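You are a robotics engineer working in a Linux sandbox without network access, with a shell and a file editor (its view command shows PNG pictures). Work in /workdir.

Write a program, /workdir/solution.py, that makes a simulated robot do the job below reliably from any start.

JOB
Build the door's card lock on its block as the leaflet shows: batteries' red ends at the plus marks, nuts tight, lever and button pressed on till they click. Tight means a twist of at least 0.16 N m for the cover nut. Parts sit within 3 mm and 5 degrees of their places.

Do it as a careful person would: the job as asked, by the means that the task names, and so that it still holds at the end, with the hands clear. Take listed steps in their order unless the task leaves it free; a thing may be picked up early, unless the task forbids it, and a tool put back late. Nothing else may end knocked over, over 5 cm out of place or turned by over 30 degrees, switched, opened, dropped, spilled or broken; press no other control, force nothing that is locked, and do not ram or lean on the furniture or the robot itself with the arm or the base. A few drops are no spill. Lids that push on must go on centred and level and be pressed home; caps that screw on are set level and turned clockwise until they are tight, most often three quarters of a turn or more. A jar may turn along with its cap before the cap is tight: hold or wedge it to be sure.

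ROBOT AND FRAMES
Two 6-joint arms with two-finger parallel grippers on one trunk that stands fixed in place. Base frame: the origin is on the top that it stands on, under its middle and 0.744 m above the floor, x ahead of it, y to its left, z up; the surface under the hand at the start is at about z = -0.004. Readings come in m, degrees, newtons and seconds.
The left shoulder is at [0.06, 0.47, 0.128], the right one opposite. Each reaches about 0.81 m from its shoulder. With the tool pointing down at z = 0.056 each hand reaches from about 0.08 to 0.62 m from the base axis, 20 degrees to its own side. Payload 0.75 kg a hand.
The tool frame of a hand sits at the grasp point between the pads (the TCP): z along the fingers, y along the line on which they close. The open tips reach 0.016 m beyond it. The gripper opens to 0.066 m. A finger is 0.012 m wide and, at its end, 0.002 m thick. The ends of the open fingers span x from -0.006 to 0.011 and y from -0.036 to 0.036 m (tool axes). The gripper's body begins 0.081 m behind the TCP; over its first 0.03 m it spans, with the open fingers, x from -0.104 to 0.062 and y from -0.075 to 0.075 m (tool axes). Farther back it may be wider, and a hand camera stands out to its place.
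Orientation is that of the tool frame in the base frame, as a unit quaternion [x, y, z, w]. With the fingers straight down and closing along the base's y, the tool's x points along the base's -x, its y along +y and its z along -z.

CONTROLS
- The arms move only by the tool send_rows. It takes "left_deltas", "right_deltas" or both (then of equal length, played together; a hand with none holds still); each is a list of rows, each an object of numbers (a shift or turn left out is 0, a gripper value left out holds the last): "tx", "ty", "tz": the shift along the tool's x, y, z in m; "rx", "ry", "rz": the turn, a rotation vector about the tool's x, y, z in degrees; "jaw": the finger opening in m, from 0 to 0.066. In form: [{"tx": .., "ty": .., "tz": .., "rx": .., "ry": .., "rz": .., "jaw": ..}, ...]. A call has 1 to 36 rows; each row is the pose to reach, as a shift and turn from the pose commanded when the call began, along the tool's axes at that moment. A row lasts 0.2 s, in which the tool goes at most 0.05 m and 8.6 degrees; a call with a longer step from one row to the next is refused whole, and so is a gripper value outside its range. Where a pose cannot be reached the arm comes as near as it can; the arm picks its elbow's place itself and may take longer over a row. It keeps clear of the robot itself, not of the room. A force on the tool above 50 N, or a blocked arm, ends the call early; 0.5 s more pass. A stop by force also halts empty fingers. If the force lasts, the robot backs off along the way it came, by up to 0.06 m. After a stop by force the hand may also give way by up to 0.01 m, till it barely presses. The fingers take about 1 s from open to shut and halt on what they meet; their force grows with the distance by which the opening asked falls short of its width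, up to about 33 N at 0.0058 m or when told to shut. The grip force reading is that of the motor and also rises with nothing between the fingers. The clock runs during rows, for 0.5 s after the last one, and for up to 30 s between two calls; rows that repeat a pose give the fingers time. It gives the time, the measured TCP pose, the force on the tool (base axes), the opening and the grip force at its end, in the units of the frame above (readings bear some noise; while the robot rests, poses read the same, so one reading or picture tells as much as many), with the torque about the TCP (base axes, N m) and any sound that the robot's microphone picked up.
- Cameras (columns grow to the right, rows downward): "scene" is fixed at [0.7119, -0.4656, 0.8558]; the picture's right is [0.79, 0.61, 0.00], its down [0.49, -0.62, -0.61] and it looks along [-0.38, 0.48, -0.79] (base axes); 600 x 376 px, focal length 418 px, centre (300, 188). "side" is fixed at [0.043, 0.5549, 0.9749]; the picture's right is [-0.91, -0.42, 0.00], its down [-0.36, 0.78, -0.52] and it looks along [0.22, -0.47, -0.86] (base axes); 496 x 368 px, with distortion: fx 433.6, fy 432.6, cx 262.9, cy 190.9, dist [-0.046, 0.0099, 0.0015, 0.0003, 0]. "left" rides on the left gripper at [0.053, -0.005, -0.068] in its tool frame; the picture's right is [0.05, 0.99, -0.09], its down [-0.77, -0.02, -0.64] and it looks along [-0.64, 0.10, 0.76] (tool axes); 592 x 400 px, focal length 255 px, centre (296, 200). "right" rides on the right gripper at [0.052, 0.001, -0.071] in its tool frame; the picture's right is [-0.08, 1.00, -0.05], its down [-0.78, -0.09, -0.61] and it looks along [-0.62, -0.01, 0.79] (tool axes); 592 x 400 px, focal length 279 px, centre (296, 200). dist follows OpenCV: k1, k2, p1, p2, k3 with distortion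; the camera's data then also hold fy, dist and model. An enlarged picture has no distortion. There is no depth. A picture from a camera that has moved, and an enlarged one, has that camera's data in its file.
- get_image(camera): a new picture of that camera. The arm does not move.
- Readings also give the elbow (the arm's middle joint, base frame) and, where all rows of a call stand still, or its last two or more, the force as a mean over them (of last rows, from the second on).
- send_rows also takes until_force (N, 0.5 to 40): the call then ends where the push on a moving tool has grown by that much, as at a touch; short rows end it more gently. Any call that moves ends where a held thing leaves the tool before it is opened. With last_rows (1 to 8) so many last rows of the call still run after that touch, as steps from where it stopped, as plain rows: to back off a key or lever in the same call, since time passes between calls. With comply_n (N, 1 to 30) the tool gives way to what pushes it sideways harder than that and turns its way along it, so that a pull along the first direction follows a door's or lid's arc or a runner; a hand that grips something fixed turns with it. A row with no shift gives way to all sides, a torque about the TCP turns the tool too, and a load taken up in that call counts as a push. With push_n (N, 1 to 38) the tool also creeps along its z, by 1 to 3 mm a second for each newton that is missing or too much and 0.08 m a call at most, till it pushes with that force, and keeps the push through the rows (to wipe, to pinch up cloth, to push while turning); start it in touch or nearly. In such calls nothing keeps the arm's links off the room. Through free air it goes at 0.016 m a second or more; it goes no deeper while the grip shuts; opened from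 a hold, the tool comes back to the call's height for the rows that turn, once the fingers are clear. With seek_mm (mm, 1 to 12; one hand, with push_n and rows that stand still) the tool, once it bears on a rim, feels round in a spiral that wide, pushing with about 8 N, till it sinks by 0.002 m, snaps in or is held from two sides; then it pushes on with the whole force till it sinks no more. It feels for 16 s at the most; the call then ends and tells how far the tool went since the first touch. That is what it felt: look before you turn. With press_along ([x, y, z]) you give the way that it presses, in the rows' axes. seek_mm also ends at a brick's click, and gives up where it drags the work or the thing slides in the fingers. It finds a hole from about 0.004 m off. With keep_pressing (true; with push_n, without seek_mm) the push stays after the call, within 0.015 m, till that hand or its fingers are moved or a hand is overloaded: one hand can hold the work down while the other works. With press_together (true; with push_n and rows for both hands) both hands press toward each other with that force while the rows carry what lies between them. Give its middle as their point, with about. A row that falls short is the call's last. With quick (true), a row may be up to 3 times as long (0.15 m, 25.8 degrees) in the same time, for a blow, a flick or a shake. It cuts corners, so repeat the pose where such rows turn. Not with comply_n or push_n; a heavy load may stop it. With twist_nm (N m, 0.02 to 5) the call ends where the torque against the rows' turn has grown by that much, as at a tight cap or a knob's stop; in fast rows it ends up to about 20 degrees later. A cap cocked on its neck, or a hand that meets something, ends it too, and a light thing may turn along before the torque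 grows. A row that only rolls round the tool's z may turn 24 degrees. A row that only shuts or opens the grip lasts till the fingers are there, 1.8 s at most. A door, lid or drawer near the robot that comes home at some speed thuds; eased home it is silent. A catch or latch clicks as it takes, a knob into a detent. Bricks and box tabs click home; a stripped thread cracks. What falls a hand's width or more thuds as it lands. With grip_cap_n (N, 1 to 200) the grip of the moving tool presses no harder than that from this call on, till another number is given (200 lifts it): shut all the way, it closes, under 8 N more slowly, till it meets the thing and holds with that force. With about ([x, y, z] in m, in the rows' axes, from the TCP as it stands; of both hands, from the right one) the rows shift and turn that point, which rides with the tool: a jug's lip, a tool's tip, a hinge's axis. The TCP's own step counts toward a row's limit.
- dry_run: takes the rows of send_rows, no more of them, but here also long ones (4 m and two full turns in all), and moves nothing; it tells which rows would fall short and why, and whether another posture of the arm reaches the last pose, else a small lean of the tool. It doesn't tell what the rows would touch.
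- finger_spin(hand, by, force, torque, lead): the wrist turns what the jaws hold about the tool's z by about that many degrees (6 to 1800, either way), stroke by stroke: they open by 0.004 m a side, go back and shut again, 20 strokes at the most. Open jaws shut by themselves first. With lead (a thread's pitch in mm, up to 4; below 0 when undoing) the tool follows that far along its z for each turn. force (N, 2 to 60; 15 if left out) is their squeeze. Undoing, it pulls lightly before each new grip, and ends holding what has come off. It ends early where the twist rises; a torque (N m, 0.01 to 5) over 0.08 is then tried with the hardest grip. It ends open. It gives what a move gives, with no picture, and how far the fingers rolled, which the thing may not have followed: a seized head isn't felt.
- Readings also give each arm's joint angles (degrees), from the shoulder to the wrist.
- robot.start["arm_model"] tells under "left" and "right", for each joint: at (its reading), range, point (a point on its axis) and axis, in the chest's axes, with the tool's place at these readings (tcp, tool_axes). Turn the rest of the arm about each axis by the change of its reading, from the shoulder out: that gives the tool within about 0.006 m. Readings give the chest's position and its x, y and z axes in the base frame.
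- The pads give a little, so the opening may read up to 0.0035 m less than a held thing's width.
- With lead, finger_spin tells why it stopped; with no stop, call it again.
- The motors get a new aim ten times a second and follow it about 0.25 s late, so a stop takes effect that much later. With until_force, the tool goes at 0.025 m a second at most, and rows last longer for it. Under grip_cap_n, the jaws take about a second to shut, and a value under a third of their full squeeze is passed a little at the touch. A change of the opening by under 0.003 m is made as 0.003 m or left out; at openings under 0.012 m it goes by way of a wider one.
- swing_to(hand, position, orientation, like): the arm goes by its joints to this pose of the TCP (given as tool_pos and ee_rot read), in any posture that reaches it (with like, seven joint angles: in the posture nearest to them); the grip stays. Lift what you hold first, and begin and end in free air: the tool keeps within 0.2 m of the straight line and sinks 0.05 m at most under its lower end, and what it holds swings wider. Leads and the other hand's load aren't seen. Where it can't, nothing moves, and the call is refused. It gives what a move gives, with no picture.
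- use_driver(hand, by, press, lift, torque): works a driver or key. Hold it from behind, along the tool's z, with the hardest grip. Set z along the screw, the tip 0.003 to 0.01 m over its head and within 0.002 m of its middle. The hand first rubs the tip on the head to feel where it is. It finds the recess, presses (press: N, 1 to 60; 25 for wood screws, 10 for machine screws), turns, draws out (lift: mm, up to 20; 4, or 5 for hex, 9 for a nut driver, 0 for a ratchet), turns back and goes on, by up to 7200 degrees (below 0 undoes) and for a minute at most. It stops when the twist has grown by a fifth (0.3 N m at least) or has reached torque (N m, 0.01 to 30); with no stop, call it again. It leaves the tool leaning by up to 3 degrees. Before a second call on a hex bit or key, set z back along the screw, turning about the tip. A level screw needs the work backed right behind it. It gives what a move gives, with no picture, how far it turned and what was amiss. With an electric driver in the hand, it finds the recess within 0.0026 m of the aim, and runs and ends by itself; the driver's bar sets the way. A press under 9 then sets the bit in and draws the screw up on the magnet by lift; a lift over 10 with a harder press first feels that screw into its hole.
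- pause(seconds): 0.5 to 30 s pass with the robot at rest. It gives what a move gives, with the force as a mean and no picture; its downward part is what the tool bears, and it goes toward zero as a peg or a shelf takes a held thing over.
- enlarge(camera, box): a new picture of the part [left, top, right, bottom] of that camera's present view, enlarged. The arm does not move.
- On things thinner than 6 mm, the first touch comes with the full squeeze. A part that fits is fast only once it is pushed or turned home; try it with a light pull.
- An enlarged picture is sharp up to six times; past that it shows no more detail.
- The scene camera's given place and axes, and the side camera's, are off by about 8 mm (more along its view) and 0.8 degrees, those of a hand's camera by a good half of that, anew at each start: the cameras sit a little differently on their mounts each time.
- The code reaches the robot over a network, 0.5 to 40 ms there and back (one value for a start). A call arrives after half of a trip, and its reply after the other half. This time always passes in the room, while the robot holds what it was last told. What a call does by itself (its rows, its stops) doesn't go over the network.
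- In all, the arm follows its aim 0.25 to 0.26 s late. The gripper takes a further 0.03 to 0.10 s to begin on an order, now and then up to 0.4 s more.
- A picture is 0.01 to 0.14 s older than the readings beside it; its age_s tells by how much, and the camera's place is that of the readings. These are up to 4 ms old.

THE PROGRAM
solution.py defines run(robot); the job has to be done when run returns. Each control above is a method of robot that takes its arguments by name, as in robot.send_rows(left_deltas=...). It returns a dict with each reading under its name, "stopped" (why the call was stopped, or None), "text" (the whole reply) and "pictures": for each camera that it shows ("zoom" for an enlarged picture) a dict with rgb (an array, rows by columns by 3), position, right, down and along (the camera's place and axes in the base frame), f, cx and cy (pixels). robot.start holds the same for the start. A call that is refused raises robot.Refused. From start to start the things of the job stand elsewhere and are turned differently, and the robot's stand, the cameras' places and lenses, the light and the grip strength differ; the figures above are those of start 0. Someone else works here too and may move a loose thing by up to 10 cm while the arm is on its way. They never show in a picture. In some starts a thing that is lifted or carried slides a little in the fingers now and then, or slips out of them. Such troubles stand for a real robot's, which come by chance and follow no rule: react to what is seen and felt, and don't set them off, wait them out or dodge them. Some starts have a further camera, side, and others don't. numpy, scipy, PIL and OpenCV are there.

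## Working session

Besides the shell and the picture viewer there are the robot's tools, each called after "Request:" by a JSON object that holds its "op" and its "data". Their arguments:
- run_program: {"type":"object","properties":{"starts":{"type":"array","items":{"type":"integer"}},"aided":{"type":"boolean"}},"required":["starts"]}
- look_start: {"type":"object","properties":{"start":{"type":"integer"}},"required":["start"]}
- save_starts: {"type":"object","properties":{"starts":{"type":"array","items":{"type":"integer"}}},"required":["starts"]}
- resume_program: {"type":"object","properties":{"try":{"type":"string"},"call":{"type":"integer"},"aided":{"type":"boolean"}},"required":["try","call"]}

Start 0 reads:
t: 0.0
left_tool_pos: [0.3306, 0.1217, 0.2643]
left_ee_rot: [0.004, 1.0, 0.007, -0.006]
left_force: [0.8, -0.4, 0.7]
left_wrist_torque: [-0.02, 0.0, -0.01]
left_opening: 0.066
left_finger_force: 0.0
left_joint angles: [52.1, 18.8, 0.0, 57.4, 0.0, 104.8, 51.7]
left_elbow: [0.154, 0.349, 0.393]
right_tool_pos: [0.2783, -0.0756, 0.2794]
right_ee_rot: [-0.003, 1.0, -0.007, -0.003]
right_force: [0.3, 0.7, 0.1]
right_wrist_torque: [-0.04, 0.01, 0.02]
right_opening: 0.066
right_finger_force: 0.1
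right_joint angles: [61.0, 22.6, 0.0, 48.5, 0.0, 109.8, 60.7]
right_elbow: [0.142, -0.321, 0.3822]
chest position: [0.0001, -0.0, 0.1279]
chest axes: [[1.0, -0.0004, 0.0], [0.0004, 1.0, 0.0], [0.0, 0.0, 1.0]]
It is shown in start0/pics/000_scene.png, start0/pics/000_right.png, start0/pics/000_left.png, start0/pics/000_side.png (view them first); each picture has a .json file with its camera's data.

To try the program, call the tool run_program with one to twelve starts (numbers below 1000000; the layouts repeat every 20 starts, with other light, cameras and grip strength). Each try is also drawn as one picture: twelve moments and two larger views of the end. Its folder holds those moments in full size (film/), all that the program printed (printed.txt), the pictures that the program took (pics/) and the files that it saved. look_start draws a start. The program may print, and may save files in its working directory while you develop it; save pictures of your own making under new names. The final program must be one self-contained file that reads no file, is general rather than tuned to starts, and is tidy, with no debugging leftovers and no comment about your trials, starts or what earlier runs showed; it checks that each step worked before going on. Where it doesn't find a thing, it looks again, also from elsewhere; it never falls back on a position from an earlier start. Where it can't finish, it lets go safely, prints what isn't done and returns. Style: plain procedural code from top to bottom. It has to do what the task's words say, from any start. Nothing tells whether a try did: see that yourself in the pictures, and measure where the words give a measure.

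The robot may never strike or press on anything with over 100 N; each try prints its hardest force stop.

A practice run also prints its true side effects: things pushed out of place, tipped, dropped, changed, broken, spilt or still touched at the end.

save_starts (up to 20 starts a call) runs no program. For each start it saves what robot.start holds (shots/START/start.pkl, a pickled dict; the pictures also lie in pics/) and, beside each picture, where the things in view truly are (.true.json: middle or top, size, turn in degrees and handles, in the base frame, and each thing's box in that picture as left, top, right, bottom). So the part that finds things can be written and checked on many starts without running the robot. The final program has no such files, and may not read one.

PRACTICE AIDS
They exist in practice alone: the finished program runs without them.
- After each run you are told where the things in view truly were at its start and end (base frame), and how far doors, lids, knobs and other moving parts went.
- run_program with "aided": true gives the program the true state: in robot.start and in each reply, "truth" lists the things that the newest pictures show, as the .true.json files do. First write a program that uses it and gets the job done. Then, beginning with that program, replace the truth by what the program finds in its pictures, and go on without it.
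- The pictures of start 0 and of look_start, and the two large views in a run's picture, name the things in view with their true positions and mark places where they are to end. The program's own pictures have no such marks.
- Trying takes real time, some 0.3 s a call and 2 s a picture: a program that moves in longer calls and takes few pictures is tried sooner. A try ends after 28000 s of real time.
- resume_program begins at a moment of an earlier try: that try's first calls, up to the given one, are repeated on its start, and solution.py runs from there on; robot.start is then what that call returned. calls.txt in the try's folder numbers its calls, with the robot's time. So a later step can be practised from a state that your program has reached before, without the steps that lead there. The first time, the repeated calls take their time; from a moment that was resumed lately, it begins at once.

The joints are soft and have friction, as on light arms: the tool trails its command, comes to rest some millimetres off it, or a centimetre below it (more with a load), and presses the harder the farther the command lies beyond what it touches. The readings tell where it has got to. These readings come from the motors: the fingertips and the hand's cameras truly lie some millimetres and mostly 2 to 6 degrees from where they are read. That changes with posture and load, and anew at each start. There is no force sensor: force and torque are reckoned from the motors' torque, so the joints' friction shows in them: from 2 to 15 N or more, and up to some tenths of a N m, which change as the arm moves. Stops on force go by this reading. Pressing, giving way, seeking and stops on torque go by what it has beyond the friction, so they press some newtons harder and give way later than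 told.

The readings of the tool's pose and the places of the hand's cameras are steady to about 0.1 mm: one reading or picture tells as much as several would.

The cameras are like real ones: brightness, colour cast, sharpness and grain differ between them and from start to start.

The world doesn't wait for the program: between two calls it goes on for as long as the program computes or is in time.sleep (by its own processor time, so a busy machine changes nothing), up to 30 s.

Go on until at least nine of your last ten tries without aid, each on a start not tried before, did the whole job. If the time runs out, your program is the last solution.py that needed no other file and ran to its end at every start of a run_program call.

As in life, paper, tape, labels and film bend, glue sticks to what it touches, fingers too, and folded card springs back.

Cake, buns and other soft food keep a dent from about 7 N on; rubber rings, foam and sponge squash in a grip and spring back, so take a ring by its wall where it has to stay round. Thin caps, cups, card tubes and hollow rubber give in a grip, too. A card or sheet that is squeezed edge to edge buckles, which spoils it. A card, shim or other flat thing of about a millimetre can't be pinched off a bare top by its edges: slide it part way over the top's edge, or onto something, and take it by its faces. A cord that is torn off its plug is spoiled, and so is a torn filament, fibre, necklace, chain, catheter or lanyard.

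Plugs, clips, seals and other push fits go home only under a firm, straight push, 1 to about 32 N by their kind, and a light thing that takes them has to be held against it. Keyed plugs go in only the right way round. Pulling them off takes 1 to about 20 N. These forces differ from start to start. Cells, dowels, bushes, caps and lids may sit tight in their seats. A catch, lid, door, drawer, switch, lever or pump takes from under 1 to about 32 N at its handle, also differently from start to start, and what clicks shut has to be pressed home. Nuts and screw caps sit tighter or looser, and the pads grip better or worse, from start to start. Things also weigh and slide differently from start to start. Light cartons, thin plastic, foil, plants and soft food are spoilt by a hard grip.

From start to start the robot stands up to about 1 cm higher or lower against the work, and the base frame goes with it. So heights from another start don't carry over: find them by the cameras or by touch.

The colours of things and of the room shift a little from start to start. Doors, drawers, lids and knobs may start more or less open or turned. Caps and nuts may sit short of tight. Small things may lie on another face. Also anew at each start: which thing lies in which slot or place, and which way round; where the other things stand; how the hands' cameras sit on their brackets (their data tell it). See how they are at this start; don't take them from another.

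```bash
cd /workdir; ls -laR . | head -50; cat start0/pics/*.json; nproc; free -g; python3 -V; pip list 2>/dev/null
```

```text
.:
total 16
drwxr-xr-x  4 agent agent 4096 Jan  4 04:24 .
drwxr-xr-x 22 root  root  4096 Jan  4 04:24 ..
drwxr-xr-x  2 agent agent 4096 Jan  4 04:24 pics
drwxr-xr-x  3 agent agent 4096 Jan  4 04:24 start0

./pics:
total 8
drwxr-xr-x 2 agent agent 4096 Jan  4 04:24 .
drwxr-xr-x 4 agent agent 4096 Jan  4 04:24 ..

./start0:
total 12
drwxr-xr-x 3 agent agent 4096 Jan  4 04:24 .
drwxr-xr-x 4 agent agent 4096 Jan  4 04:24 ..
drwxr-xr-x 2 agent agent 4096 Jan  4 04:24 pics

./start0/pics:
total 1344
drwxr-xr-x 2 agent agent   4096 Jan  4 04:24 .
drwxr-xr-x 3 agent agent   4096 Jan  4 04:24 ..
-rw-r--r-- 1 agent agent    198 Jan  1  1970 000_left.json
-rw-r--r-- 1 agent agent 294041 Jan  1  1970 000_left.png
-rw-r--r-- 1 agent agent    199 Jan  1  1970 000_right.json
-rw-r--r-- 1 agent agent 361870 Jan  1  1970 000_right.png
-rw-r--r-- 1 agent agent    195 Jan  1  1970 000_scene.json
-rw-r--r-- 1 agent agent 413828 Jan  1  1970 000_scene.png
-rw-r--r-- 1 agent agent    274 Jan  1  1970 000_side.json
-rw-r--r-- 1 agent agent 270568 Jan  1  1970 000_side.png
{"position": [0.2784, 0.1176, 0.3316], "right": [-0.0441, 0.9938, 0.1021], "down": [0.7759, -0.0303, 0.6302], "along": [0.6294, 0.107, -0.7697], "f": 254.9, "cx": 296.0, "cy": 200.0, "age_s": 0.041}{"position": [0.2272, -0.0737, 0.3497], "right": [0.072, 0.9967, 0.0386], "down": [0.7866, -0.0805, 0.6121], "along": [0.6133, -0.0137, -0.7898], "f": 279.0, "cx": 296.0, "cy": 200.0, "age_s": 0.041}{"position": [0.7119, -0.4656, 0.8558], "right": [0.7886, 0.615, 0.0], "down": [0.4866, -0.624, -0.6114], "along": [-0.376, 0.4821, -0.7913], "f": 418.2, "cx": 300.0, "cy": 188.0, "age_s": 0.027}{"position": [0.043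, 0.5549, 0.9749], "right": [-0.9059, -0.4236, 0.0], "down": [-0.3629, 0.776, -0.5159], "along": [0.2185, -0.4673, -0.8567], "f": 433.6, "cx": 262.9, "cy": 190.9, "fy": 432.6, "dist": [-0.046, 0.0099, 0.0015, 0.0003, 0], "model": "radial", "age_s": 0.016}2
               total        used        free      shared  buff/cache   available
Mem:               3           0           3           0           0           3
Swap:              0           0           0
Python 3.13.15
```

View /workdir/start0/pics/000_scene.png

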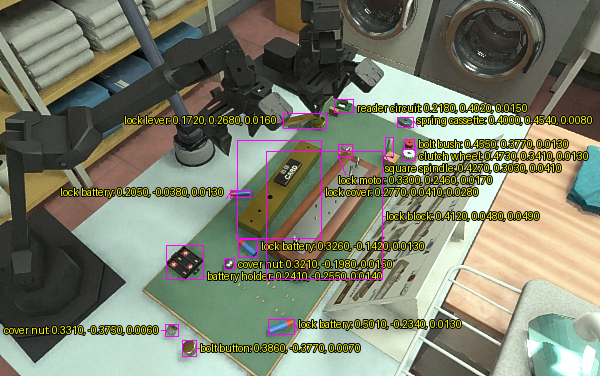

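View /workdir/start0/pics/000_right.png

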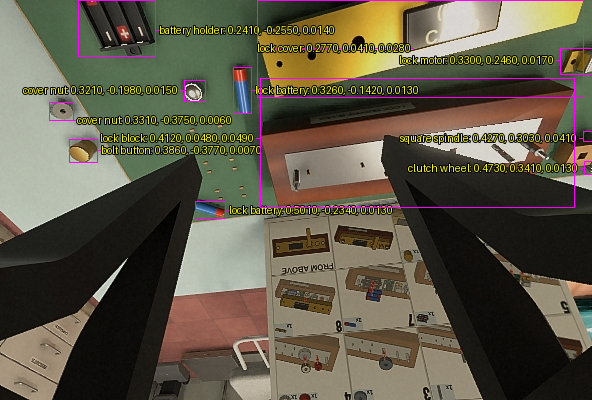

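View /workdir/start0/pics/000_left.png

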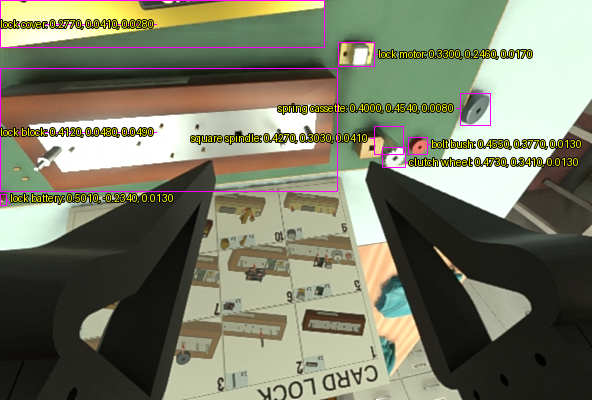

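View /workdir/start0/pics/000_side.png

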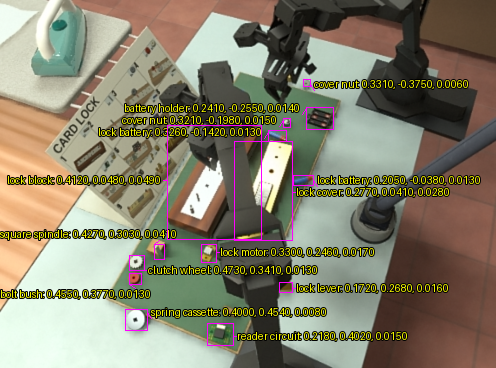

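Request:
{"op": "save_starts", "data": {"starts": [0,1,2,3,4,5,6,7,8,9,10,11,12,13,14,15,16,17,18,19]}}

```text
shots/0: start.pkl, pics/000_scene.true.json, pics/000_right.true.json, pics/000_left.true.json, pics/000_side.true.json
shots/1: start.pkl, pics/000_scene.true.json, pics/000_right.true.json, pics/000_left.true.json, pics/000_side.true.json
shots/2: start.pkl, pics/000_scene.true.json, pics/000_right.true.json, pics/000_left.true.json, pics/000_side.true.json
shots/3: start.pkl, pics/000_scene.true.json, pics/000_right.true.json, pics/000_left.true.json, pics/000_side.true.json
shots/4: start.pkl, pics/000_scene.true.json, pics/000_right.true.json, pics/000_left.true.json, pics/000_side.true.json
shots/5: start.pkl, pics/000_scene.true.json, pics/000_right.true.json, pics/000_left.true.json, pics/000_side.true.json
shots/6: start.pkl, pics/000_scene.true.json, pics/000_right.true.json, pics/000_left.true.json, pics/000_side.true.json
shots/7: start.pkl, pics/000_scene.true.json, pics/000_right.true.json, pics/000_left.true.json, pics/000_side.true.json
shots/8: start.pkl, pics/000_scene.true.json, pics/000_right.true.json, pics/000_left.true.json, pics/000_side.true.json
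shots/9: start.pkl, pics/000_scene.true.json, pics/000_right.true.json, pics/000_left.true.json, pics/000_side.true.json
shots/10: start.pkl, pics/000_scene.true.json, pics/000_right.true.json, pics/000_left.true.json, pics/000_side.true.json
shots/11: start.pkl, pics/000_scene.true.json, pics/000_right.true.json, pics/000_left.true.json, pics/000_side.true.json
shots/12: start.pkl, pics/000_scene.true.json, pics/000_right.true.json, pics/000_left.true.json, pics/000_side.true.json
shots/13: start.pkl, pics/000_scene.true.json, pics/000_right.true.json, pics/000_left.true.json, pics/000_side.true.json
shots/14: start.pkl, pics/000_scene.true.json, pics/000_right.true.json, pics/000_left.true.json, pics/000_side.true.json
shots/15: start.pkl, pics/000_scene.true.json, pics/000_right.true.json, pics/000_left.true.json, pics/000_side.true.json
shots/16: start.pkl, pics/000_scene.true.json, pics/000_right.true.json, pics/000_left.true.json, pics/000_side.true.json
shots/17: start.pkl, pics/000_scene.true.json, pics/000_right.true.json, pics/000_left.true.json, pics/000_side.true.json
shots/18: start.pkl, pics/000_scene.true.json, pics/000_right.true.json, pics/000_left.true.json, pics/000_side.true.json
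shots/19: start.pkl, pics/000_scene.true.json, pics/000_right.true.json, pics/000_left.true.json, pics/000_side.true.json
```

```bash
cd /workdir; python3 -c "
import pickle, numpy as np
s=pickle.load(open('shots/0/start.pkl','rb'))
for k,v in s.items():
    if k=='pictures':
        for c,p in v.items(): print(c,{kk:(vv.shape if kk=='rgb' else vv) for kk,vv in p.items()})
    else: print(k,':',v)
"
python3 - <<'E'
import json
for i in range(20):
    T={}
    d=json.load(open(f'/workdir/shots/{i}/pics/000_scene.true.json'))
    print('---',i,len(d['things']))
    print('; '.join(f"{t['name'].split()[-1]} {t['centre'][0]:.3f},{t['centre'][1]:.3f},{t['centre'][2]:.3f} y{t['yaw']:.0f} t{t['tilt']}" for t in d['things']))
E
```

```text
stopped : None
text : t: 0.0
left_tool_pos: [0.3306, 0.1217, 0.2643]
left_ee_rot: [0.004, 1.0, 0.007, -0.006]
left_force: [0.8, -0.4, 0.7]
left_wrist_torque: [-0.02, 0.0, -0.01]
left_opening: 0.066
left_finger_force: 0.0
left_joint angles: [52.1, 18.8, 0.0, 57.4, 0.0, 104.8, 51.7]
left_elbow: [0.154, 0.349, 0.393]
right_tool_pos: [0.2783, -0.0756, 0.2794]
right_ee_rot: [-0.003, 1.0, -0.007, -0.003]
right_force: [0.3, 0.7, 0.1]
right_wrist_torque: [-0.04, 0.01, 0.02]
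right_opening: 0.066
right_finger_force: 0.1
right_joint angles: [61.0, 22.6, 0.0, 48.5, 0.0, 109.8, 60.7]
right_elbow: [0.142, -0.321, 0.3822]
chest position: [0.0001, -0.0, 0.1279]
chest axes: [[1.0, -0.0004, 0.0], [0.0004, 1.0, 0.0], [0.0, 0.0, 1.0]]
t : 0.0
left_tool_pos : [0.3306, 0.1217, 0.2643]
left_ee_rot : [0.004, 1.0, 0.007, -0.006]
left_force : [0.8, -0.4, 0.7]
left_wrist_torque : [-0.02, 0.0, -0.01]
left_opening : 0.066
left_finger_force : 0.0
left_joint angles : [52.1, 18.8, 0.0, 57.4, 0.0, 104.8, 51.7]
left_elbow : [0.154, 0.349, 0.393]
right_tool_pos : [0.2783, -0.0756, 0.2794]
right_ee_rot : [-0.003, 1.0, -0.007, -0.003]
right_force : [0.3, 0.7, 0.1]
right_wrist_torque : [-0.04, 0.01, 0.02]
right_opening : 0.066
right_finger_force : 0.1
right_joint angles : [61.0, 22.6, 0.0, 48.5, 0.0, 109.8, 60.7]
right_elbow : [0.142, -0.321, 0.3822]
chest position : [0.0001, -0.0, 0.1279]
chest axes : [[1.0, -0.0004, 0.0], [0.0004, 1.0, 0.0], [0.0, 0.0, 1.0]]
scene {'position': array([ 0.7119, -0.4656,  0.8558]), 'right': array([0.7886, 0.615 , 0.    ]), 'down': array([ 0.4866, -0.624 , -0.6114]), 'along': array([-0.376 ,  0.4821, -0.7913]), 'f': 418.2, 'cx': 300.0, 'cy': 188.0, 'age_s': 0.027, 'rgb': (376, 600, 3)}
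right {'position': array([ 0.2272, -0.0737,  0.3497]), 'right': array([0.072 , 0.9967, 0.0386]), 'down': array([ 0.7866, -0.0805,  0.6121]), 'along': array([ 0.6133, -0.0137, -0.7898]), 'f': 279.0, 'cx': 296.0, 'cy': 200.0, 'age_s': 0.041, 'rgb': (400, 592, 3)}
left {'position': array([0.2784, 0.1176, 0.3316]), 'right': array([-0.0441,  0.9938,  0.1021]), 'down': array([ 0.7759, -0.0303,  0.6302]), 'along': array([ 0.6294,  0.107 , -0.7697]), 'f': 254.9, 'cx': 296.0, 'cy': 200.0, 'age_s': 0.041, 'rgb': (400, 592, 3)}
side {'position': array([0.043 , 0.5549, 0.9749]), 'right': array([-0.9059, -0.4236,  0.    ]), 'down': array([-0.3629,  0.776 , -0.5159]), 'along': array([ 0.2185, -0.4673, -0.8567]), 'f': 433.6, 'cx': 262.9, 'cy': 190.9, 'fy': 432.6, 'dist': array([-0.046 ,  0.0099,  0.0015,  0.0003,  0.    ]), 'model': 'radial', 'age_s': 0.016, 'rgb': (368, 496, 3)}
arm_model : {'left': {'at': [52.13, 18.83, 0.0, 57.45, 0.04, 104.79, 51.71], 'range': [[-175.0, 175.0], [-104.0, 70.0], [0.0, 0.0], [2.0, 178.0], [-175.0, 175.0], [-105.0, 126.0], [-175.0, 175.0]], 'point': [[0.06, 0.47, -0.048], [0.06, 0.47, 0.0], [0.06, 0.47, 0.0], [0.154, 0.349, 0.2647], [0.2733, 0.1957, 0.3122], [0.3329, 0.119, 0.3359], [0.3317, 0.1205, 0.2312]], 'axis': [[0.0, 0.0, -1.0], [0.7894, 0.6138, 0.0], [0.0, 0.0, 0.0], [0.7894, 0.6138, 0.0], [-0.5963, 0.7669, -0.2371], [0.7895, 0.6137, -0.0007], [0.0121, -0.0144, 0.9998]], 'slides': [False, False, False, False, False, False, False], 'tcp': [0.3306, 0.1218, 0.1362], 'tool_axes': [[-0.9999, 0.0067, 0.0114], [0.0068, 0.9999, 0.0143], [-0.0113, 0.0143, -0.9998]]}, 'right': {'at': [61.04, 22.63, 0.0, 48.49, 0.03, 109.82, 60.68], 'range': [[-175.0, 175.0], [-104.0, 70.0], [0.0, 0.0], [2.0, 178.0], [-175.0, 175.0], [-105.0, 126.0], [-175.0, 175.0]], 'point':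 [[0.06, -0.47, -0.048], [0.06, -0.47, 0.0], [0.06, -0.47, 0.0], [0.1425, -0.3209, 0.254], [0.2341, -0.1554, 0.3188], [0.28, -0.0726, 0.3511], [0.2791, -0.0741, 0.2464]], 'axis': [[0.0, 0.0, 1.0], [-0.8749, 0.4843, 0.0], [0.0, 0.0, 0.0], [-0.8749, 0.4843, 0.0], [0.4582, 0.8278, 0.3237], [-0.875, 0.4841, 0.0005], [-0.0083, -0.014, -0.9999]], 'slides': [False, False, False, False, False, False, False], 'tcp': [0.2784, -0.0754, 0.1514], 'tool_axes': [[-1.0, -0.0056, 0.0076], [-0.0057, 0.9999, -0.014], [-0.0075, -0.014, -0.9999]]}}
--- 0 16
spindle 0.427,0.303,0.041 y-14 t0; cassette 0.400,0.454,0.008 y-47 t17; wheel 0.473,0.341,0.013 y-128 t0; bush 0.455,0.377,0.013 y87 t0; motor 0.330,0.246,0.017 y-178 t0; circuit 0.218,0.402,0.015 y-77 t0; holder 0.241,-0.255,0.014 y-178 t0; battery 0.501,-0.234,0.013 y60 t11; battery 0.326,-0.142,0.013 y176 t11; battery 0.205,-0.038,0.013 y-137 t11; cover 0.277,0.041,0.028 y98 t0; nut 0.321,-0.198,0.015 y-21 t0; nut 0.331,-0.375,0.006 y45 t126; button 0.386,-0.377,0.007 y86 t0; lever 0.172,0.268,0.016 y-60 t23; block 0.412,0.048,0.049 y-87 t0
--- 1 16
spindle 0.451,0.321,0.042 y107 t0; cassette 0.513,0.464,0.012 y121 t26; wheel 0.294,0.283,0.014 y-170 t0; bush 0.441,0.482,0.003 y-70 t0; motor 0.182,0.155,0.018 y-21 t0; circuit 0.312,0.426,0.016 y65 t0; holder 0.465,-0.264,0.015 y29 t0; battery 0.424,-0.212,0.015 y-168 t11; battery 0.378,-0.170,0.015 y96 t169; battery 0.190,-0.141,0.015 y34 t11; cover 0.260,0.078,0.029 y92 t0; nut 0.284,-0.213,0.016 y179 t0; nut 0.314,-0.337,0.005 y-169 t0; button 0.379,-0.275,0.019 y-173 t0; lever 0.226,0.348,0.026 y179 t0; block 0.398,0.081,0.050 y-91 t0
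--- 2 16
spindle 0.431,0.189,0.038 y-87 t0; cassette 0.281,0.296,0.010 y-85 t0; wheel 0.314,0.163,0.010 y20 t0; bush 0.364,0.320,0.010 y-162 t0; motor 0.291,0.226,0.014 y-49 t0; circuit 0.475,0.291,0.012 y-127 t0; holder 0.458,-0.395,0.011 y-132 t0; battery 0.224,-0.371,0.011 y-169 t0; battery 0.370,-0.332,0.011 y3 t0; battery 0.259,-0.241,0.011 y20 t0; cover 0.255,-0.065,0.025 y94 t0; nut 0.288,-0.302,0.012 y133 t0; nut 0.342,-0.408,0.012 y-128 t0; button 0.373,-0.390,0.015 y91 t0; lever 0.190,0.175,0.016 y31 t16; block 0.400,-0.054,0.046 y-86 t0
--- 3 16
spindle 0.491,0.265,0.042 y-142 t0; cassette 0.468,0.403,0.014 y-66 t0; wheel 0.439,0.253,0.014 y-142 t0; bush 0.391,0.447,0.004 y37 t0; motor 0.226,0.204,0.019 y-9 t0; circuit 0.376,0.368,0.017 y168 t0; holder 0.253,-0.353,0.012 y-5 t17; battery 0.451,-0.208,0.015 y24 t11; battery 0.166,-0.178,0.015 y93 t11; battery 0.244,-0.137,0.015 y105 t11; cover 0.269,0.050,0.029 y83 t0; nut 0.244,-0.203,0.017 y76 t0; nut 0.284,-0.276,0.017 y143 t0; button 0.376,-0.252,0.020 y48 t0; lever 0.238,0.324,0.017 y-110 t23; block 0.413,0.032,0.050 y-97 t0
--- 4 16
spindle 0.466,0.234,0.043 y-15 t0; cassette 0.436,0.400,0.010 y122 t17; wheel 0.392,0.270,0.015 y34 t0; bush 0.364,-0.316,0.016 y-170 t0; motor 0.205,0.120,0.020 y-166 t0; circuit 0.293,0.372,0.018 y-52 t0; holder 0.241,-0.355,0.017 y-127 t0; battery 0.250,-0.288,0.016 y154 t11; battery 0.542,-0.245,0.016 y174 t11; battery 0.262,-0.238,0.016 y36 t11; cover 0.285,-0.016,0.030 y93 t0; nut 0.372,-0.365,0.018 y-133 t0; nut 0.458,0.307,0.018 y153 t0; button 0.407,-0.425,0.010 y6 t0; lever 0.269,0.240,0.022 y75 t16; block 0.430,-0.008,0.052 y-87 t0
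--- 5 16
spindle 0.447,0.348,0.038 y7 t0; cassette 0.399,0.474,0.010 y-90 t0; wheel 0.350,0.352,0.010 y-31 t0; bush 0.294,-0.179,0.010 y-94 t0; motor 0.442,0.389,0.014 y-136 t0; circuit 0.204,0.482,0.012 y58 t0; holder 0.243,-0.258,0.011 y-41 t0; battery 0.216,-0.096,0.010 y104 t11; battery 0.225,-0.182,0.010 y94 t11; battery 0.475,-0.147,0.010 y132 t11; cover 0.232,0.127,0.025 y89 t0; nut 0.475,0.441,0.012 y114 t0; nut 0.267,-0.103,0.012 y96 t0; button 0.314,-0.250,0.015 y-128 t0; lever 0.189,0.362,0.013 y-54 t23; block 0.393,0.109,0.046 y-91 t0
--- 6 16
spindle 0.424,0.245,0.042 y-22 t0; cassette 0.488,0.381,0.014 y-26 t0; wheel 0.150,0.048,0.014 y-68 t0; bush 0.411,0.391,0.015 y-125 t0; motor 0.267,0.221,0.019 y160 t0; circuit 0.323,0.359,0.017 y-38 t0; holder 0.352,-0.418,0.010 y-31 t12; battery 0.129,-0.179,0.015 y122 t11; battery 0.481,-0.342,0.004 y21 t18; battery 0.281,-0.265,0.015 y146 t11; cover 0.213,0.019,0.029 y86 t0; nut 0.188,-0.226,0.017 y-101 t0; nut 0.135,-0.304,0.017 y-46 t0; button 0.233,-0.398,0.010 y-15 t80; lever 0.185,0.314,0.021 y60 t16; block 0.358,0.009,0.051 y-94 t0
--- 7 16
spindle 0.408,0.261,0.041 y-76 t0; cassette 0.396,0.409,0.013 y-23 t0; wheel 0.348,0.243,0.013 y64 t0; bush 0.475,0.368,0.013 y82 t0; motor 0.291,0.207,0.017 y172 t0; circuit 0.237,0.415,0.014 y10 t22; holder 0.333,-0.389,0.011 y66 t11; battery 0.166,-0.170,0.014 y-45 t11; battery 0.220,-0.177,0.014 y-65 t11; battery 0.094,-0.055,0.003 y-92 t174; cover 0.250,0.020,0.028 y93 t0; nut 0.291,-0.155,0.015 y-120 t0; nut 0.187,-0.339,0.015 y10 t0; button 0.359,-0.310,0.018 y-30 t0; lever 0.170,0.271,0.023 y169 t6; block 0.382,0.020,0.049 y-90 t0
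--- 8 16
spindle 0.452,0.278,0.038 y-93 t0; cassette 0.496,0.417,0.010 y-135 t0; wheel 0.276,0.306,0.010 y127 t0; bush 0.182,0.243,0.010 y-139 t0; motor 0.177,0.183,0.014 y-111 t0; circuit 0.408,0.379,0.012 y-123 t0; holder 0.393,-0.294,0.011 y-117 t0; battery 0.474,-0.269,0.011 y-104 t11; battery 0.206,-0.153,0.011 y49 t11; battery 0.403,-0.200,0.011 y-69 t146; cover 0.260,0.036,0.025 y86 t0; nut 0.296,-0.219,0.012 y-41 t0; nut 0.299,-0.279,0.012 y153 t0; button 0.309,-0.371,0.004 y34 t0; lever 0.229,0.313,0.022 y177 t0; block 0.391,0.041,0.046 y-93 t0
--- 9 16
spindle 0.467,0.308,0.041 y20 t0; cassette 0.418,0.448,0.013 y-69 t0; wheel 0.420,0.322,0.013 y23 t0; bush 0.302,-0.198,0.014 y135 t0; motor 0.322,0.277,0.018 y-156 t0; circuit 0.301,0.367,0.016 y110 t0; holder 0.414,-0.240,0.015 y3 t0; battery 0.510,-0.086,0.014 y96 t11; battery 0.601,-0.202,0.003 y-85 t133; battery 0.360,-0.137,0.014 y151 t11; cover 0.254,-0.062,0.028 y84 t0; nut 0.324,0.451,0.016 y77 t0; nut 0.322,-0.234,0.016 y-130 t0; button 0.365,-0.313,0.019 y125 t0; lever 0.245,0.179,0.020 y94 t16; block 0.424,0.067,0.050 y-88 t0
--- 10 16
spindle 0.473,0.269,0.044 y165 t0; cassette 0.485,0.414,0.016 y-139 t0; wheel 0.369,0.249,0.016 y-95 t0; bush 0.184,0.269,0.005 y-51 t0; motor 0.297,0.278,0.020 y-139 t0; circuit 0.383,0.426,0.015 y-147 t16; holder 0.480,-0.377,0.014 y57 t12; battery 0.288,-0.271,0.017 y-128 t11; battery 0.506,-0.218,0.017 y22 t4; battery 0.419,-0.240,0.017 y-39 t11; cover 0.304,0.045,0.031 y-77 t0; nut 0.355,-0.176,0.018 y-74 t0; nut 0.310,-0.328,0.018 y-51 t0; button 0.360,-0.312,0.021 y-105 t0; lever 0.243,0.301,0.028 y-178 t0; board 0.373,0.025,0.015 y-88 t0
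--- 11 16
spindle 0.488,0.298,0.039 y14 t0; cassette 0.539,0.332,0.011 y100 t0; wheel 0.421,0.440,0.011 y124 t0; bush 0.542,0.406,0.012 y62 t0; motor 0.301,0.315,0.016 y85 t0; circuit 0.481,0.431,0.014 y-128 t0; holder 0.400,-0.358,0.007 y15 t10; battery 0.504,-0.225,0.012 y55 t11; battery 0.403,-0.182,0.012 y-94 t3; battery 0.340,-0.139,0.012 y13 t11; cover 0.261,0.106,0.026 y-96 t0; nut 0.256,-0.143,0.014 y22 t0; nut 0.313,-0.294,0.014 y-2 t0; button 0.360,-0.235,0.017 y-46 t0; lever 0.225,0.313,0.009 y125 t8; block 0.421,0.063,0.048 y-94 t0
--- 12 16
spindle 0.374,0.203,0.039 y-44 t0; cassette 0.405,0.326,0.011 y-124 t0; wheel 0.334,0.250,0.011 y-116 t0; bush 0.221,-0.388,0.011 y-90 t0; motor 0.286,0.219,0.015 y-114 t0; circuit 0.251,0.346,0.009 y118 t16; holder 0.470,-0.353,0.012 y-50 t0; battery 0.473,-0.244,0.012 y98 t11; battery 0.161,-0.211,0.012 y-59 t11; battery 0.148,-0.093,0.012 y-51 t11; cover 0.228,-0.067,0.026 y87 t0; nut 0.251,-0.280,0.013 y85 t0; nut 0.189,0.308,0.013 y-93 t0; button 0.330,-0.472,0.005 y-120 t0; lever 0.161,0.176,0.017 y-156 t16; block 0.363,-0.053,0.047 y-86 t0
--- 13 16
spindle 0.501,0.265,0.043 y-168 t0; cassette 0.273,0.420,0.015 y1 t0; wheel 0.453,0.289,0.015 y86 t0; bush 0.483,0.404,0.016 y-114 t0; motor 0.547,0.274,0.020 y100 t0; circuit 0.348,0.428,0.018 y21 t0; holder 0.432,-0.335,0.017 y-163 t0; battery 0.334,-0.215,0.016 y-173 t5; battery 0.193,-0.134,0.016 y170 t11; battery 0.241,-0.183,0.016 y85 t11; cover 0.230,0.044,0.030 y-100 t0; nut 0.254,-0.241,0.018 y-90 t0; nut 0.285,-0.275,0.018 y-106 t0; button 0.337,-0.320,0.021 y169 t0; lever 0.262,0.331,0.022 y96 t16; block 0.424,0.032,0.052 y-97 t0
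--- 14 16
spindle 0.425,0.211,0.043 y152 t0; cassette 0.230,0.324,0.015 y159 t0; wheel 0.426,0.275,0.015 y61 t0; bush 0.468,0.299,0.016 y-50 t0; motor 0.328,0.148,0.020 y110 t0; circuit 0.398,0.325,0.018 y-97 t0; holder 0.454,-0.479,0.006 y-13 t0; battery 0.524,-0.315,0.015 y174 t25; battery 0.222,-0.305,0.016 y92 t11; battery 0.183,-0.166,0.016 y-66 t11; cover 0.245,-0.045,0.030 y-89 t0; nut 0.271,-0.342,0.018 y93 t0; nut 0.354,-0.423,0.018 y-81 t0; button 0.378,-0.469,0.010 y-155 t0; lever 0.186,0.156,0.019 y-76 t23; block 0.397,-0.053,0.052 y-86 t0
--- 15 16
spindle 0.425,0.210,0.038 y-91 t0; cassette 0.396,0.268,0.010 y136 t0; wheel 0.300,0.091,0.010 y67 t0; bush 0.292,0.322,0.010 y-175 t0; motor 0.221,0.138,0.014 y175 t0; circuit 0.416,0.345,0.012 y177 t0; holder 0.335,-0.453,0.007 y-41 t11; battery 0.470,-0.273,0.011 y-85 t3; battery 0.420,-0.278,0.011 y-85 t3; battery 0.508,-0.223,0.011 y86 t11; cover 0.239,-0.079,0.025 y85 t0; nut 0.290,-0.282,0.012 y130 t0; nut 0.253,-0.415,0.012 y67 t0; button 0.324,-0.339,0.015 y28 t0; lever 0.168,0.240,0.022 y164 t0; block 0.398,-0.034,0.046 y-85 t0
--- 16 16
spindle 0.449,0.232,0.042 y71 t0; cassette 0.504,0.346,0.014 y79 t0; wheel 0.364,0.203,0.014 y-143 t0; bush 0.230,-0.354,0.015 y113 t0; motor 0.321,0.267,0.019 y152 t0; circuit 0.167,0.094,0.015 y17 t26; holder 0.370,-0.424,0.011 y-160 t10; battery 0.545,-0.255,0.004 y-37 t142; battery 0.480,-0.237,0.015 y-97 t11; battery 0.233,-0.270,0.015 y-159 t11; cover 0.251,0.014,0.029 y90 t0; nut 0.287,-0.170,0.017 y-44 t0; nut 0.295,0.341,0.017 y-87 t0; button 0.324,-0.355,0.020 y-178 t0; lever 0.246,0.296,0.026 y-172 t0; block 0.396,-0.007,0.050 y-91 t0
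--- 17 16
spindle 0.465,0.216,0.039 y158 t0; cassette 0.353,0.343,0.011 y-9 t0; wheel 0.407,0.249,0.011 y113 t0; bush 0.543,0.342,0.001 y-105 t0; motor 0.186,-0.060,0.016 y-177 t0; circuit 0.444,0.343,0.014 y80 t0; holder 0.419,-0.373,0.013 y24 t0; battery 0.465,-0.135,0.012 y81 t11; battery 0.516,-0.294,0.001 y-91 t101; battery 0.396,-0.277,0.012 y88 t11; cover 0.256,-0.020,0.026 y94 t0; nut 0.216,-0.232,0.014 y-108 t0; nut 0.223,-0.387,0.014 y4 t0; button 0.336,-0.385,0.017 y-131 t0; lever 0.205,0.235,0.015 y-70 t23; block 0.396,-0.020,0.048 y-94 t0
--- 18 15
spindle 0.433,0.197,0.039 y78 t0; cassette 0.358,0.326,0.011 y27 t0; wheel 0.315,0.178,0.011 y-52 t0; bush 0.350,-0.311,0.011 y-110 t0; motor 0.288,0.215,0.015 y-65 t0; circuit 0.453,0.340,0.013 y-154 t0; holder 0.385,-0.395,0.012 y3 t0; battery 0.546,-0.300,0.009 y12 t23; battery 0.240,-0.355,0.011 y176 t11; battery 0.505,-0.168,0.011 y77 t11; cover 0.300,-0.074,0.026 y-85 t0; nut 0.258,0.329,0.013 y-20 t0; nut 0.289,-0.390,0.013 y162 t0; button 0.417,-0.459,0.005 y127 t0; lever 0.177,0.145,0.017 y174 t16
--- 19 16
spindle 0.464,0.285,0.043 y102 t0; cassette 0.524,0.410,0.015 y73 t0; wheel 0.381,0.313,0.015 y-52 t0; bush 0.331,0.459,0.010 y123 t36; motor 0.414,0.354,0.020 y-48 t0; circuit 0.394,0.466,0.012 y164 t13; holder 0.334,-0.358,0.012 y75 t10; battery 0.172,-0.190,0.016 y98 t11; battery 0.332,-0.229,0.016 y160 t11; battery 0.212,-0.119,0.016 y71 t11; cover 0.212,0.089,0.030 y69 t0; nut 0.250,-0.196,0.018 y-48 t0; nut 0.248,-0.249,0.018 y46 t0; button 0.294,-0.297,0.021 y-61 t0; lever 0.296,0.293,0.021 y59 t16; block 0.390,0.052,0.051 y-96 t0
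```

View /workdir/shots/0/pics/000_scene.png

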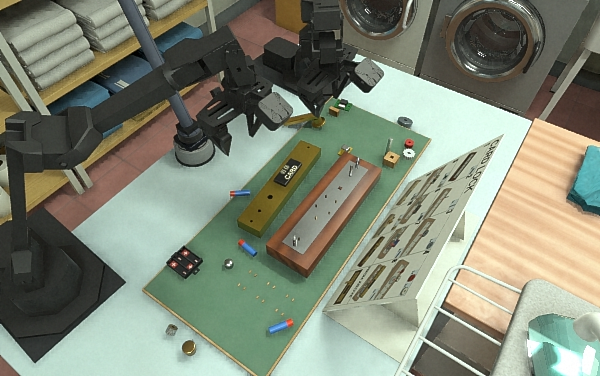

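```bash
cd /workdir; mkdir -p dev; cat > dev/lib0.py <<'E'
import numpy as np, cv2, pickle, json
from scipy.spatial.transform import Rotation as Rot

def pose(r, h):
    return np.array(r[h+'_tool_pos']), Rot.from_quat(r[h+'_ee_rot']).as_matrix()

def save(name, pic):
    cv2.imwrite(name+'.png', cv2.cvtColor(pic['rgb'], cv2.COLOR_RGB2BGR))

DOWN = np.array([[-1.,0,0],[0,1,0],[0,0,-1]])
E
cat dev/lib0.py > solution.py; cat >> solution.py <<'E'
def run(robot):
    r = robot.start
    print([k for k in dir(robot) if not k.startswith('_')])
    print(json.dumps(r.get('truth'))[:6000])
    # left hand: back and up a bit, look at the leaflet
    R = Rot.from_euler('y', -15, degrees=True).as_matrix() @ DOWN
    r = robot.swing_to(hand='left', position=[0.36,0.10,0.25], orientation=list(Rot.from_matrix(R).as_quat()))
    print(r['text'])
    r = robot.swing_to(hand='right', position=[0.25,-0.25,0.25], orientation=list(Rot.from_matrix(DOWN).as_quat()))
    print(r['text'])
    r = robot.get_image(camera='left')
    print(r['text'])
    r = robot.enlarge(camera='scene', box=[200,100,450,300])
    print(r['text'], {k:(v.shape if k=='rgb' else v) for k,v in r['pictures']['zoom'].items()})
    r = robot.enlarge(camera='scene', box=[320,130,520,350])
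    print(r['text'], {k:(v.shape if k=='rgb' else v) for k,v in r['pictures']['zoom'].items()})
    r = robot.send_rows(left_deltas=[{'tx':0.01}])
    print(r['text'], list(r.keys()), list(r['pictures'].keys()))
E
```

```text
(no output)
```

Request:
{"op": "run_program", "data": {"starts": [0], "aided": true}}

```text
start 0: the program ran to its end; ended at 3 s after 6 calls; force stops 0; side effects: none; picture: runs/002_start0/film.png
truly, at the start (base frame, m): square spindle middle [0.427, 0.303, 0.041], turned -14.0 degrees; spring cassette middle [0.4, 0.454, 0.008], turned -47.0 degrees; clutch wheel middle [0.473, 0.341, 0.013], turned -128.0 degrees; bolt bush middle [0.455, 0.377, 0.013], turned 87.0 degrees; lock motor middle [0.33, 0.246, 0.017], turned -178.0 degrees; reader circuit middle [0.218, 0.402, 0.015], turned -77.0 degrees; battery holder middle [0.241, -0.255, 0.014], turned -178.0 degrees; lock battery middle [0.501, -0.234, 0.013], turned 60.0 degrees; lock battery middle [0.326, -0.142, 0.013], turned 176.0 degrees; lock battery middle [0.205, -0.038, 0.013], turned -137.0 degrees; lock cover middle [0.277, 0.041, 0.028], turned 98.0 degrees; cover nut middle [0.321, -0.198, 0.015], turned -21.0 degrees; cover nut middle [0.331, -0.375, 0.006], turned 45.0 degrees; bolt button middle [0.386, -0.377, 0.007], turned 86.0 degrees; lock lever middle [0.172, 0.268, 0.016], turned -60.0 degrees; lock block middle [0.412, 0.048, 0.049], turned -87.0 degrees
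truly, at the end (base frame, m): square spindle middle [0.427, 0.303, 0.041], turned -14.0 degrees; spring cassette middle [0.4, 0.454, 0.008], turned -47.0 degrees; clutch wheel middle [0.473, 0.341, 0.013], turned -128.0 degrees; bolt bush middle [0.455, 0.377, 0.013], turned 87.0 degrees; lock motor middle [0.33, 0.246, 0.017], turned -178.0 degrees; reader circuit middle [0.218, 0.402, 0.015], turned -77.0 degrees; battery holder middle [0.241, -0.255, 0.014], turned -178.0 degrees; lock battery middle [0.501, -0.234, 0.013], turned 60.0 degrees; lock battery middle [0.326, -0.142, 0.013], turned 176.0 degrees; lock battery middle [0.205, -0.038, 0.013], turned -137.0 degrees; lock cover middle [0.277, 0.041, 0.028], turned 98.0 degrees; cover nut middle [0.321, -0.198, 0.015], turned -21.0 degrees; cover nut middle [0.331, -0.375, 0.006], turned 45.0 degrees; bolt button middle [0.386, -0.377, 0.007], turned 86.0 degrees; lock lever middle [0.172, 0.268, 0.016], turned -60.0 degrees; lock block middle [0.412, 0.048, 0.049], turned -87.0 degrees
.0, 1.0]]
t: 2.7
left_tool_pos: [0.3605, 0.0987, 0.2413]
left_ee_rot: [0.001, 0.992, 0.008, 0.123]
left_force: [4.1, -6.5, 3.9]
left_wrist_torque: [0.09, 0.17, 0.02]
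left_opening: 0.066
left_finger_force: 0.0
left_joint angles: [56.1, 19.1, 0.0, 62.6, -12.1, 91.0, 55.0]
left_elbow: [0.1461, 0.342, 0.3918]
right_tool_pos: [0.2503, -0.2481, 0.2448]
right_ee_rot: [-0.001, 1.0, -0.008, -0.007]
right_force: [3.8, 5.1, 3.6]
right_wrist_torque: [-0.12, 0.11, -0.03]
right_opening: 0.066
right_finger_force: 0.1
right_joint angles: [49.4, -11.8, 0.0, 99.7, 0.1, 93.3, 49.2]
right_elbow: [0.0579, -0.4719, 0.434]
chest position: [0.0001, -0.0, 0.1279]
chest axes: [[1.0, 0.0, 0.0], [0.0, 1.0, 0.0], [0.0, 0.0, 1.0]]
taken
1.88 times; it has an f, cx and cy of its own {'position': array([ 0.7119, -0.4656,  0.8558]), 'right': array([0.7886, 0.615 , 0.    ]), 'down': array([ 0.4866, -0.624 , -0.6114]), 'along': array([-0.376 ,  0.4821, -0.7913]), 'f': 786.3, 'cx': 253.0, 'cy': 165.4, 'age_s': 0.031, 'rgb': (376, 600, 3)}
1.71 times; it has an f, cx and cy of its own {'position': array([ 0.7119, -0.4656,  0.8558]), 'right': array([0.7886, 0.615 , 0.    ]), 'down': array([ 0.4866, -0.624 , -0.6114]), 'along': array([-0.376 ,  0.4821, -0.7913]), 'f': 714.8, 'cx': 94.9, 'cy': 99.1, 'age_s': 0.041, 'rgb': (376, 600, 3)}
t: 3.5
left_tool_pos: [0.3518, 0.098, 0.2322]
left_ee_rot: [0.001, 0.993, 0.013, 0.119]
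left_force: [7.5, -11.4, 3.9]
left_wrist_torque: [0.11, 0.15, 0.03]
left_opening: 0.066
left_finger_force: 0.1
left_joint angles: [57.1, 18.5, 0.0, 65.3, -12.3, 90.0, 56.2]
left_elbow: [0.143, 0.3431, 0.394]
right_tool_pos: [0.2502, -0.2482, 0.2445]
right_ee_rot: [-0.001, 1.0, -0.008, -0.008]
right_force: [3.5, 5.5, 2.8]
right_wrist_torque: [-0.15, 0.13, -0.01]
right_opening: 0.066
right_finger_force: 0.1
right_joint angles: [49.4, -11.8, 0.0, 99.8, 0.1, 93.3, 49.2]
right_elbow: [0.0579, -0.4719, 0.434]
left joints allow a turn about the tool's z of: [230.0, -110.0]
chest position: [0.0001, -0.0, 0.1279]
chest axes: [[1.0, 0.0, 0.0], [0.0, 1.0, 0.0], [0.0, 0.0, 1.0]] ['stopped', 'text', 't', 'left_tool_pos', 'left_ee_rot', 'left_force', 'left_wrist_torque', 'left_opening', 'left_finger_force', 'left_joint angles', 'left_elbow', 'right_tool_pos', 'right_ee_rot', 'right_force', 'right_wrist_torque', 'right_opening', 'right_finger_force', 'right_joint angles', 'right_elbow', "left joints allow a turn about the tool's z of", 'chest position', 'chest axes', 'truth', 'pictures'] []
```

```bash
cd /workdir; ls -R runs/002_start0; head -c 7500 runs/002_start0/printed.txt; cat runs/002_start0/calls.txt
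```

```text
runs/002_start0:
calls.txt
film
film.png
pics
printed.txt
solution.py

runs/002_start0/film:
00_0s.png
01_0s.png
02_0s.png
03_0s.png
04_0s.png
05_0s.png
06_3s.png
07_3s.png
08_3s.png
09_3s.png
10_3s.png
11_3s.png

runs/002_start0/pics:
000_left.json
000_left.png
000_right.json
000_right.png
000_scene.json
000_scene.png
000_side.json
000_side.png
003_left.json
003_left.png
004_zoom.json
004_zoom.png
005_zoom.json
005_zoom.png
['Refused', 'start']
[{"name": "square spindle", "centre": [0.427, 0.303, 0.041], "size": [0.008, 0.008, 0.068], "yaw": -14.0, "tilt": 0, "foot_top_z": [0.007, 0.075]}, {"name": "spring cassette", "centre": [0.4, 0.454, 0.008], "size": [0.044, 0.044, 0.012], "yaw": -47.0, "tilt": 17, "foot_top_z": [-0.007, 0.023]}, {"name": "clutch wheel", "centre": [0.473, 0.341, 0.013], "size": [0.031, 0.031, 0.012], "yaw": -128.0, "tilt": 0, "foot_top_z": [0.007, 0.019]}, {"name": "bolt bush", "centre": [0.455, 0.377, 0.013], "size": [0.024, 0.024, 0.013], "yaw": 87.0, "tilt": 0, "foot_top_z": [0.007, 0.02]}, {"name": "lock motor", "centre": [0.33, 0.246, 0.017], "size": [0.022, 0.04, 0.021], "yaw": -178.0, "tilt": 0, "foot_top_z": [0.007, 0.028]}, {"name": "reader circuit", "centre": [0.218, 0.402, 0.015], "size": [0.036, 0.048, 0.017], "yaw": -77.0, "tilt": 0, "foot_top_z": [0.007, 0.024]}, {"name": "battery holder", "centre": [0.241, -0.255, 0.014], "size": [0.076, 0.054, 0.015], "yaw": -178.0, "tilt": 0, "foot_top_z": [0.007, 0.022]}, {"name": "lock battery", "centre": [0.501, -0.234, 0.013], "size": [0.05, 0.014, 0.014], "yaw": 60.0, "tilt": 11, "foot_top_z": [0.005, 0.022]}, {"name": "lock battery", "centre": [0.326, -0.142, 0.013], "size": [0.05, 0.014, 0.014], "yaw": 176.0, "tilt": 11, "foot_top_z": [0.005, 0.022]}, {"name": "lock battery", "centre":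 [0.205, -0.038, 0.013], "size": [0.05, 0.014, 0.014], "yaw": -137.0, "tilt": 11, "foot_top_z": [0.005, 0.022]}, {"name": "lock cover", "centre": [0.277, 0.041, 0.028], "size": [0.3, 0.063, 0.042], "yaw": 98.0, "tilt": 0, "foot_top_z": [0.007, 0.049]}, {"name": "cover nut", "centre": [0.321, -0.198, 0.015], "size": [0.02, 0.02, 0.017], "yaw": -21.0, "tilt": 0, "foot_top_z": [0.007, 0.024]}, {"name": "cover nut", "centre": [0.331, -0.375, 0.006], "size": [0.02, 0.02, 0.017], "yaw": 45.0, "tilt": 126, "foot_top_z": [-0.01, 0.022]}, {"name": "bolt button", "centre": [0.386, -0.377, 0.007], "size": [0.026, 0.026, 0.023], "yaw": 86.0, "tilt": 0, "foot_top_z": [-0.004, 0.019]}, {"name": "lock lever", "centre": [0.172, 0.268, 0.016], "size": [0.042, 0.121, 0.036], "yaw": -60.0, "tilt": 23, "foot_top_z": [-0.025, 0.056]}, {"name": "lock block", "centre": [0.412, 0.048, 0.049], "size": [0.34, 0.11, 0.085], "yaw": -87.0, "tilt": 0, "foot_top_z": [0.007, 0.092]}]
t: 1.0
left_tool_pos: [0.36, 0.0986, 0.2414]
left_ee_rot: [0.001, 0.993, 0.008, 0.121]
left_force: [4.3, -6.0, 4.0]
left_wrist_torque: [0.07, 0.16, 0.01]
left_opening: 0.066
left_finger_force: 0.0
left_joint angles: [56.1, 19.1, 0.0, 62.6, -12.0, 91.1, 55.0]
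left_elbow: [0.1461, 0.342, 0.3918]
right_tool_pos: [0.2784, -0.0755, 0.2794]
right_ee_rot: [-0.003, 1.0, -0.007, -0.003]
right_force: [-1.9, -2.6, -2.4]
right_wrist_torque: [0.06, -0.08, -0.01]
right_opening: 0.066
right_finger_force: 0.0
right_joint angles: [61.0, 22.6, 0.0, 48.5, 0.0, 109.8, 60.7]
right_elbow: [0.1431, -0.321, 0.3822]
chest position: [0.0001, -0.0, 0.1279]
chest axes: [[1.0, 0.0, 0.0], [0.0, 1.0, 0.0], [0.0, 0.0, 1.0]]
t: 2.7
left_tool_pos: [0.3605, 0.0987, 0.2413]
left_ee_rot: [0.001, 0.992, 0.008, 0.123]
left_force: [4.1, -6.5, 3.9]
left_wrist_torque: [0.09, 0.17, 0.02]
left_opening: 0.066
left_finger_force: 0.0
left_joint angles: [56.1, 19.1, 0.0, 62.6, -12.1, 91.0, 55.0]
left_elbow: [0.1461, 0.342, 0.3918]
right_tool_pos: [0.2503, -0.2481, 0.2448]
right_ee_rot: [-0.001, 1.0, -0.008, -0.007]
right_force: [3.8, 5.1, 3.6]
right_wrist_torque: [-0.12, 0.11, -0.03]
right_opening: 0.066
right_finger_force: 0.1
right_joint angles: [49.4, -11.8, 0.0, 99.7, 0.1, 93.3, 49.2]
right_elbow: [0.0579, -0.4719, 0.434]
chest position: [0.0001, -0.0, 0.1279]
chest axes: [[1.0, 0.0, 0.0], [0.0, 1.0, 0.0], [0.0, 0.0, 1.0]]
taken
1.88 times; it has an f, cx and cy of its own {'position': array([ 0.7119, -0.4656,  0.8558]), 'right': array([0.7886, 0.615 , 0.    ]), 'down': array([ 0.4866, -0.624 , -0.6114]), 'along': array([-0.376 ,  0.4821, -0.7913]), 'f': 786.3, 'cx': 253.0, 'cy': 165.4, 'age_s': 0.031, 'rgb': (376, 600, 3)}
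1.71 times; it has an f, cx and cy of its own {'position': array([ 0.7119, -0.4656,  0.8558]), 'right': array([0.7886, 0.615 , 0.    ]), 'down': array([ 0.4866, -0.624 , -0.6114]), 'along': array([-0.376 ,  0.4821, -0.7913]), 'f': 714.8, 'cx': 94.9, 'cy': 99.1, 'age_s': 0.041, 'rgb': (376, 600, 3)}
t: 3.5
left_tool_pos: [0.3518, 0.098, 0.2322]
left_ee_rot: [0.001, 0.993, 0.013, 0.119]
left_force: [7.5, -11.4, 3.9]
left_wrist_torque: [0.11, 0.15, 0.03]
left_opening: 0.066
left_finger_force: 0.1
left_joint angles: [57.1, 18.5, 0.0, 65.3, -12.3, 90.0, 56.2]
left_elbow: [0.143, 0.3431, 0.394]
right_tool_pos: [0.2502, -0.2482, 0.2445]
right_ee_rot: [-0.001, 1.0, -0.008, -0.008]
right_force: [3.5, 5.5, 2.8]
right_wrist_torque: [-0.15, 0.13, -0.01]
right_opening: 0.066
right_finger_force: 0.1
right_joint angles: [49.4, -11.8, 0.0, 99.8, 0.1, 93.3, 49.2]
right_elbow: [0.0579, -0.4719, 0.434]
left joints allow a turn about the tool's z of: [230.0, -110.0]
chest position: [0.0001, -0.0, 0.1279]
chest axes: [[1.0, 0.0, 0.0], [0.0, 1.0, 0.0], [0.0, 0.0, 1.0]] ['stopped', 'text', 't', 'left_tool_pos', 'left_ee_rot', 'left_force', 'left_wrist_torque', 'left_opening', 'left_finger_force', 'left_joint angles', 'left_elbow', 'right_tool_pos', 'right_ee_rot', 'right_force', 'right_wrist_torque', 'right_opening', 'right_finger_force', 'right_joint angles', 'right_elbow', "left joints allow a turn about the tool's z of", 'chest position', 'chest axes', 'truth', 'pictures'] []
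1 1.0 s swing_to
2 2.7 s swing_to
3 2.7 s get_image
4 2.8 s enlarge
5 2.8 s enlarge
6 3.5 s send_rows
```

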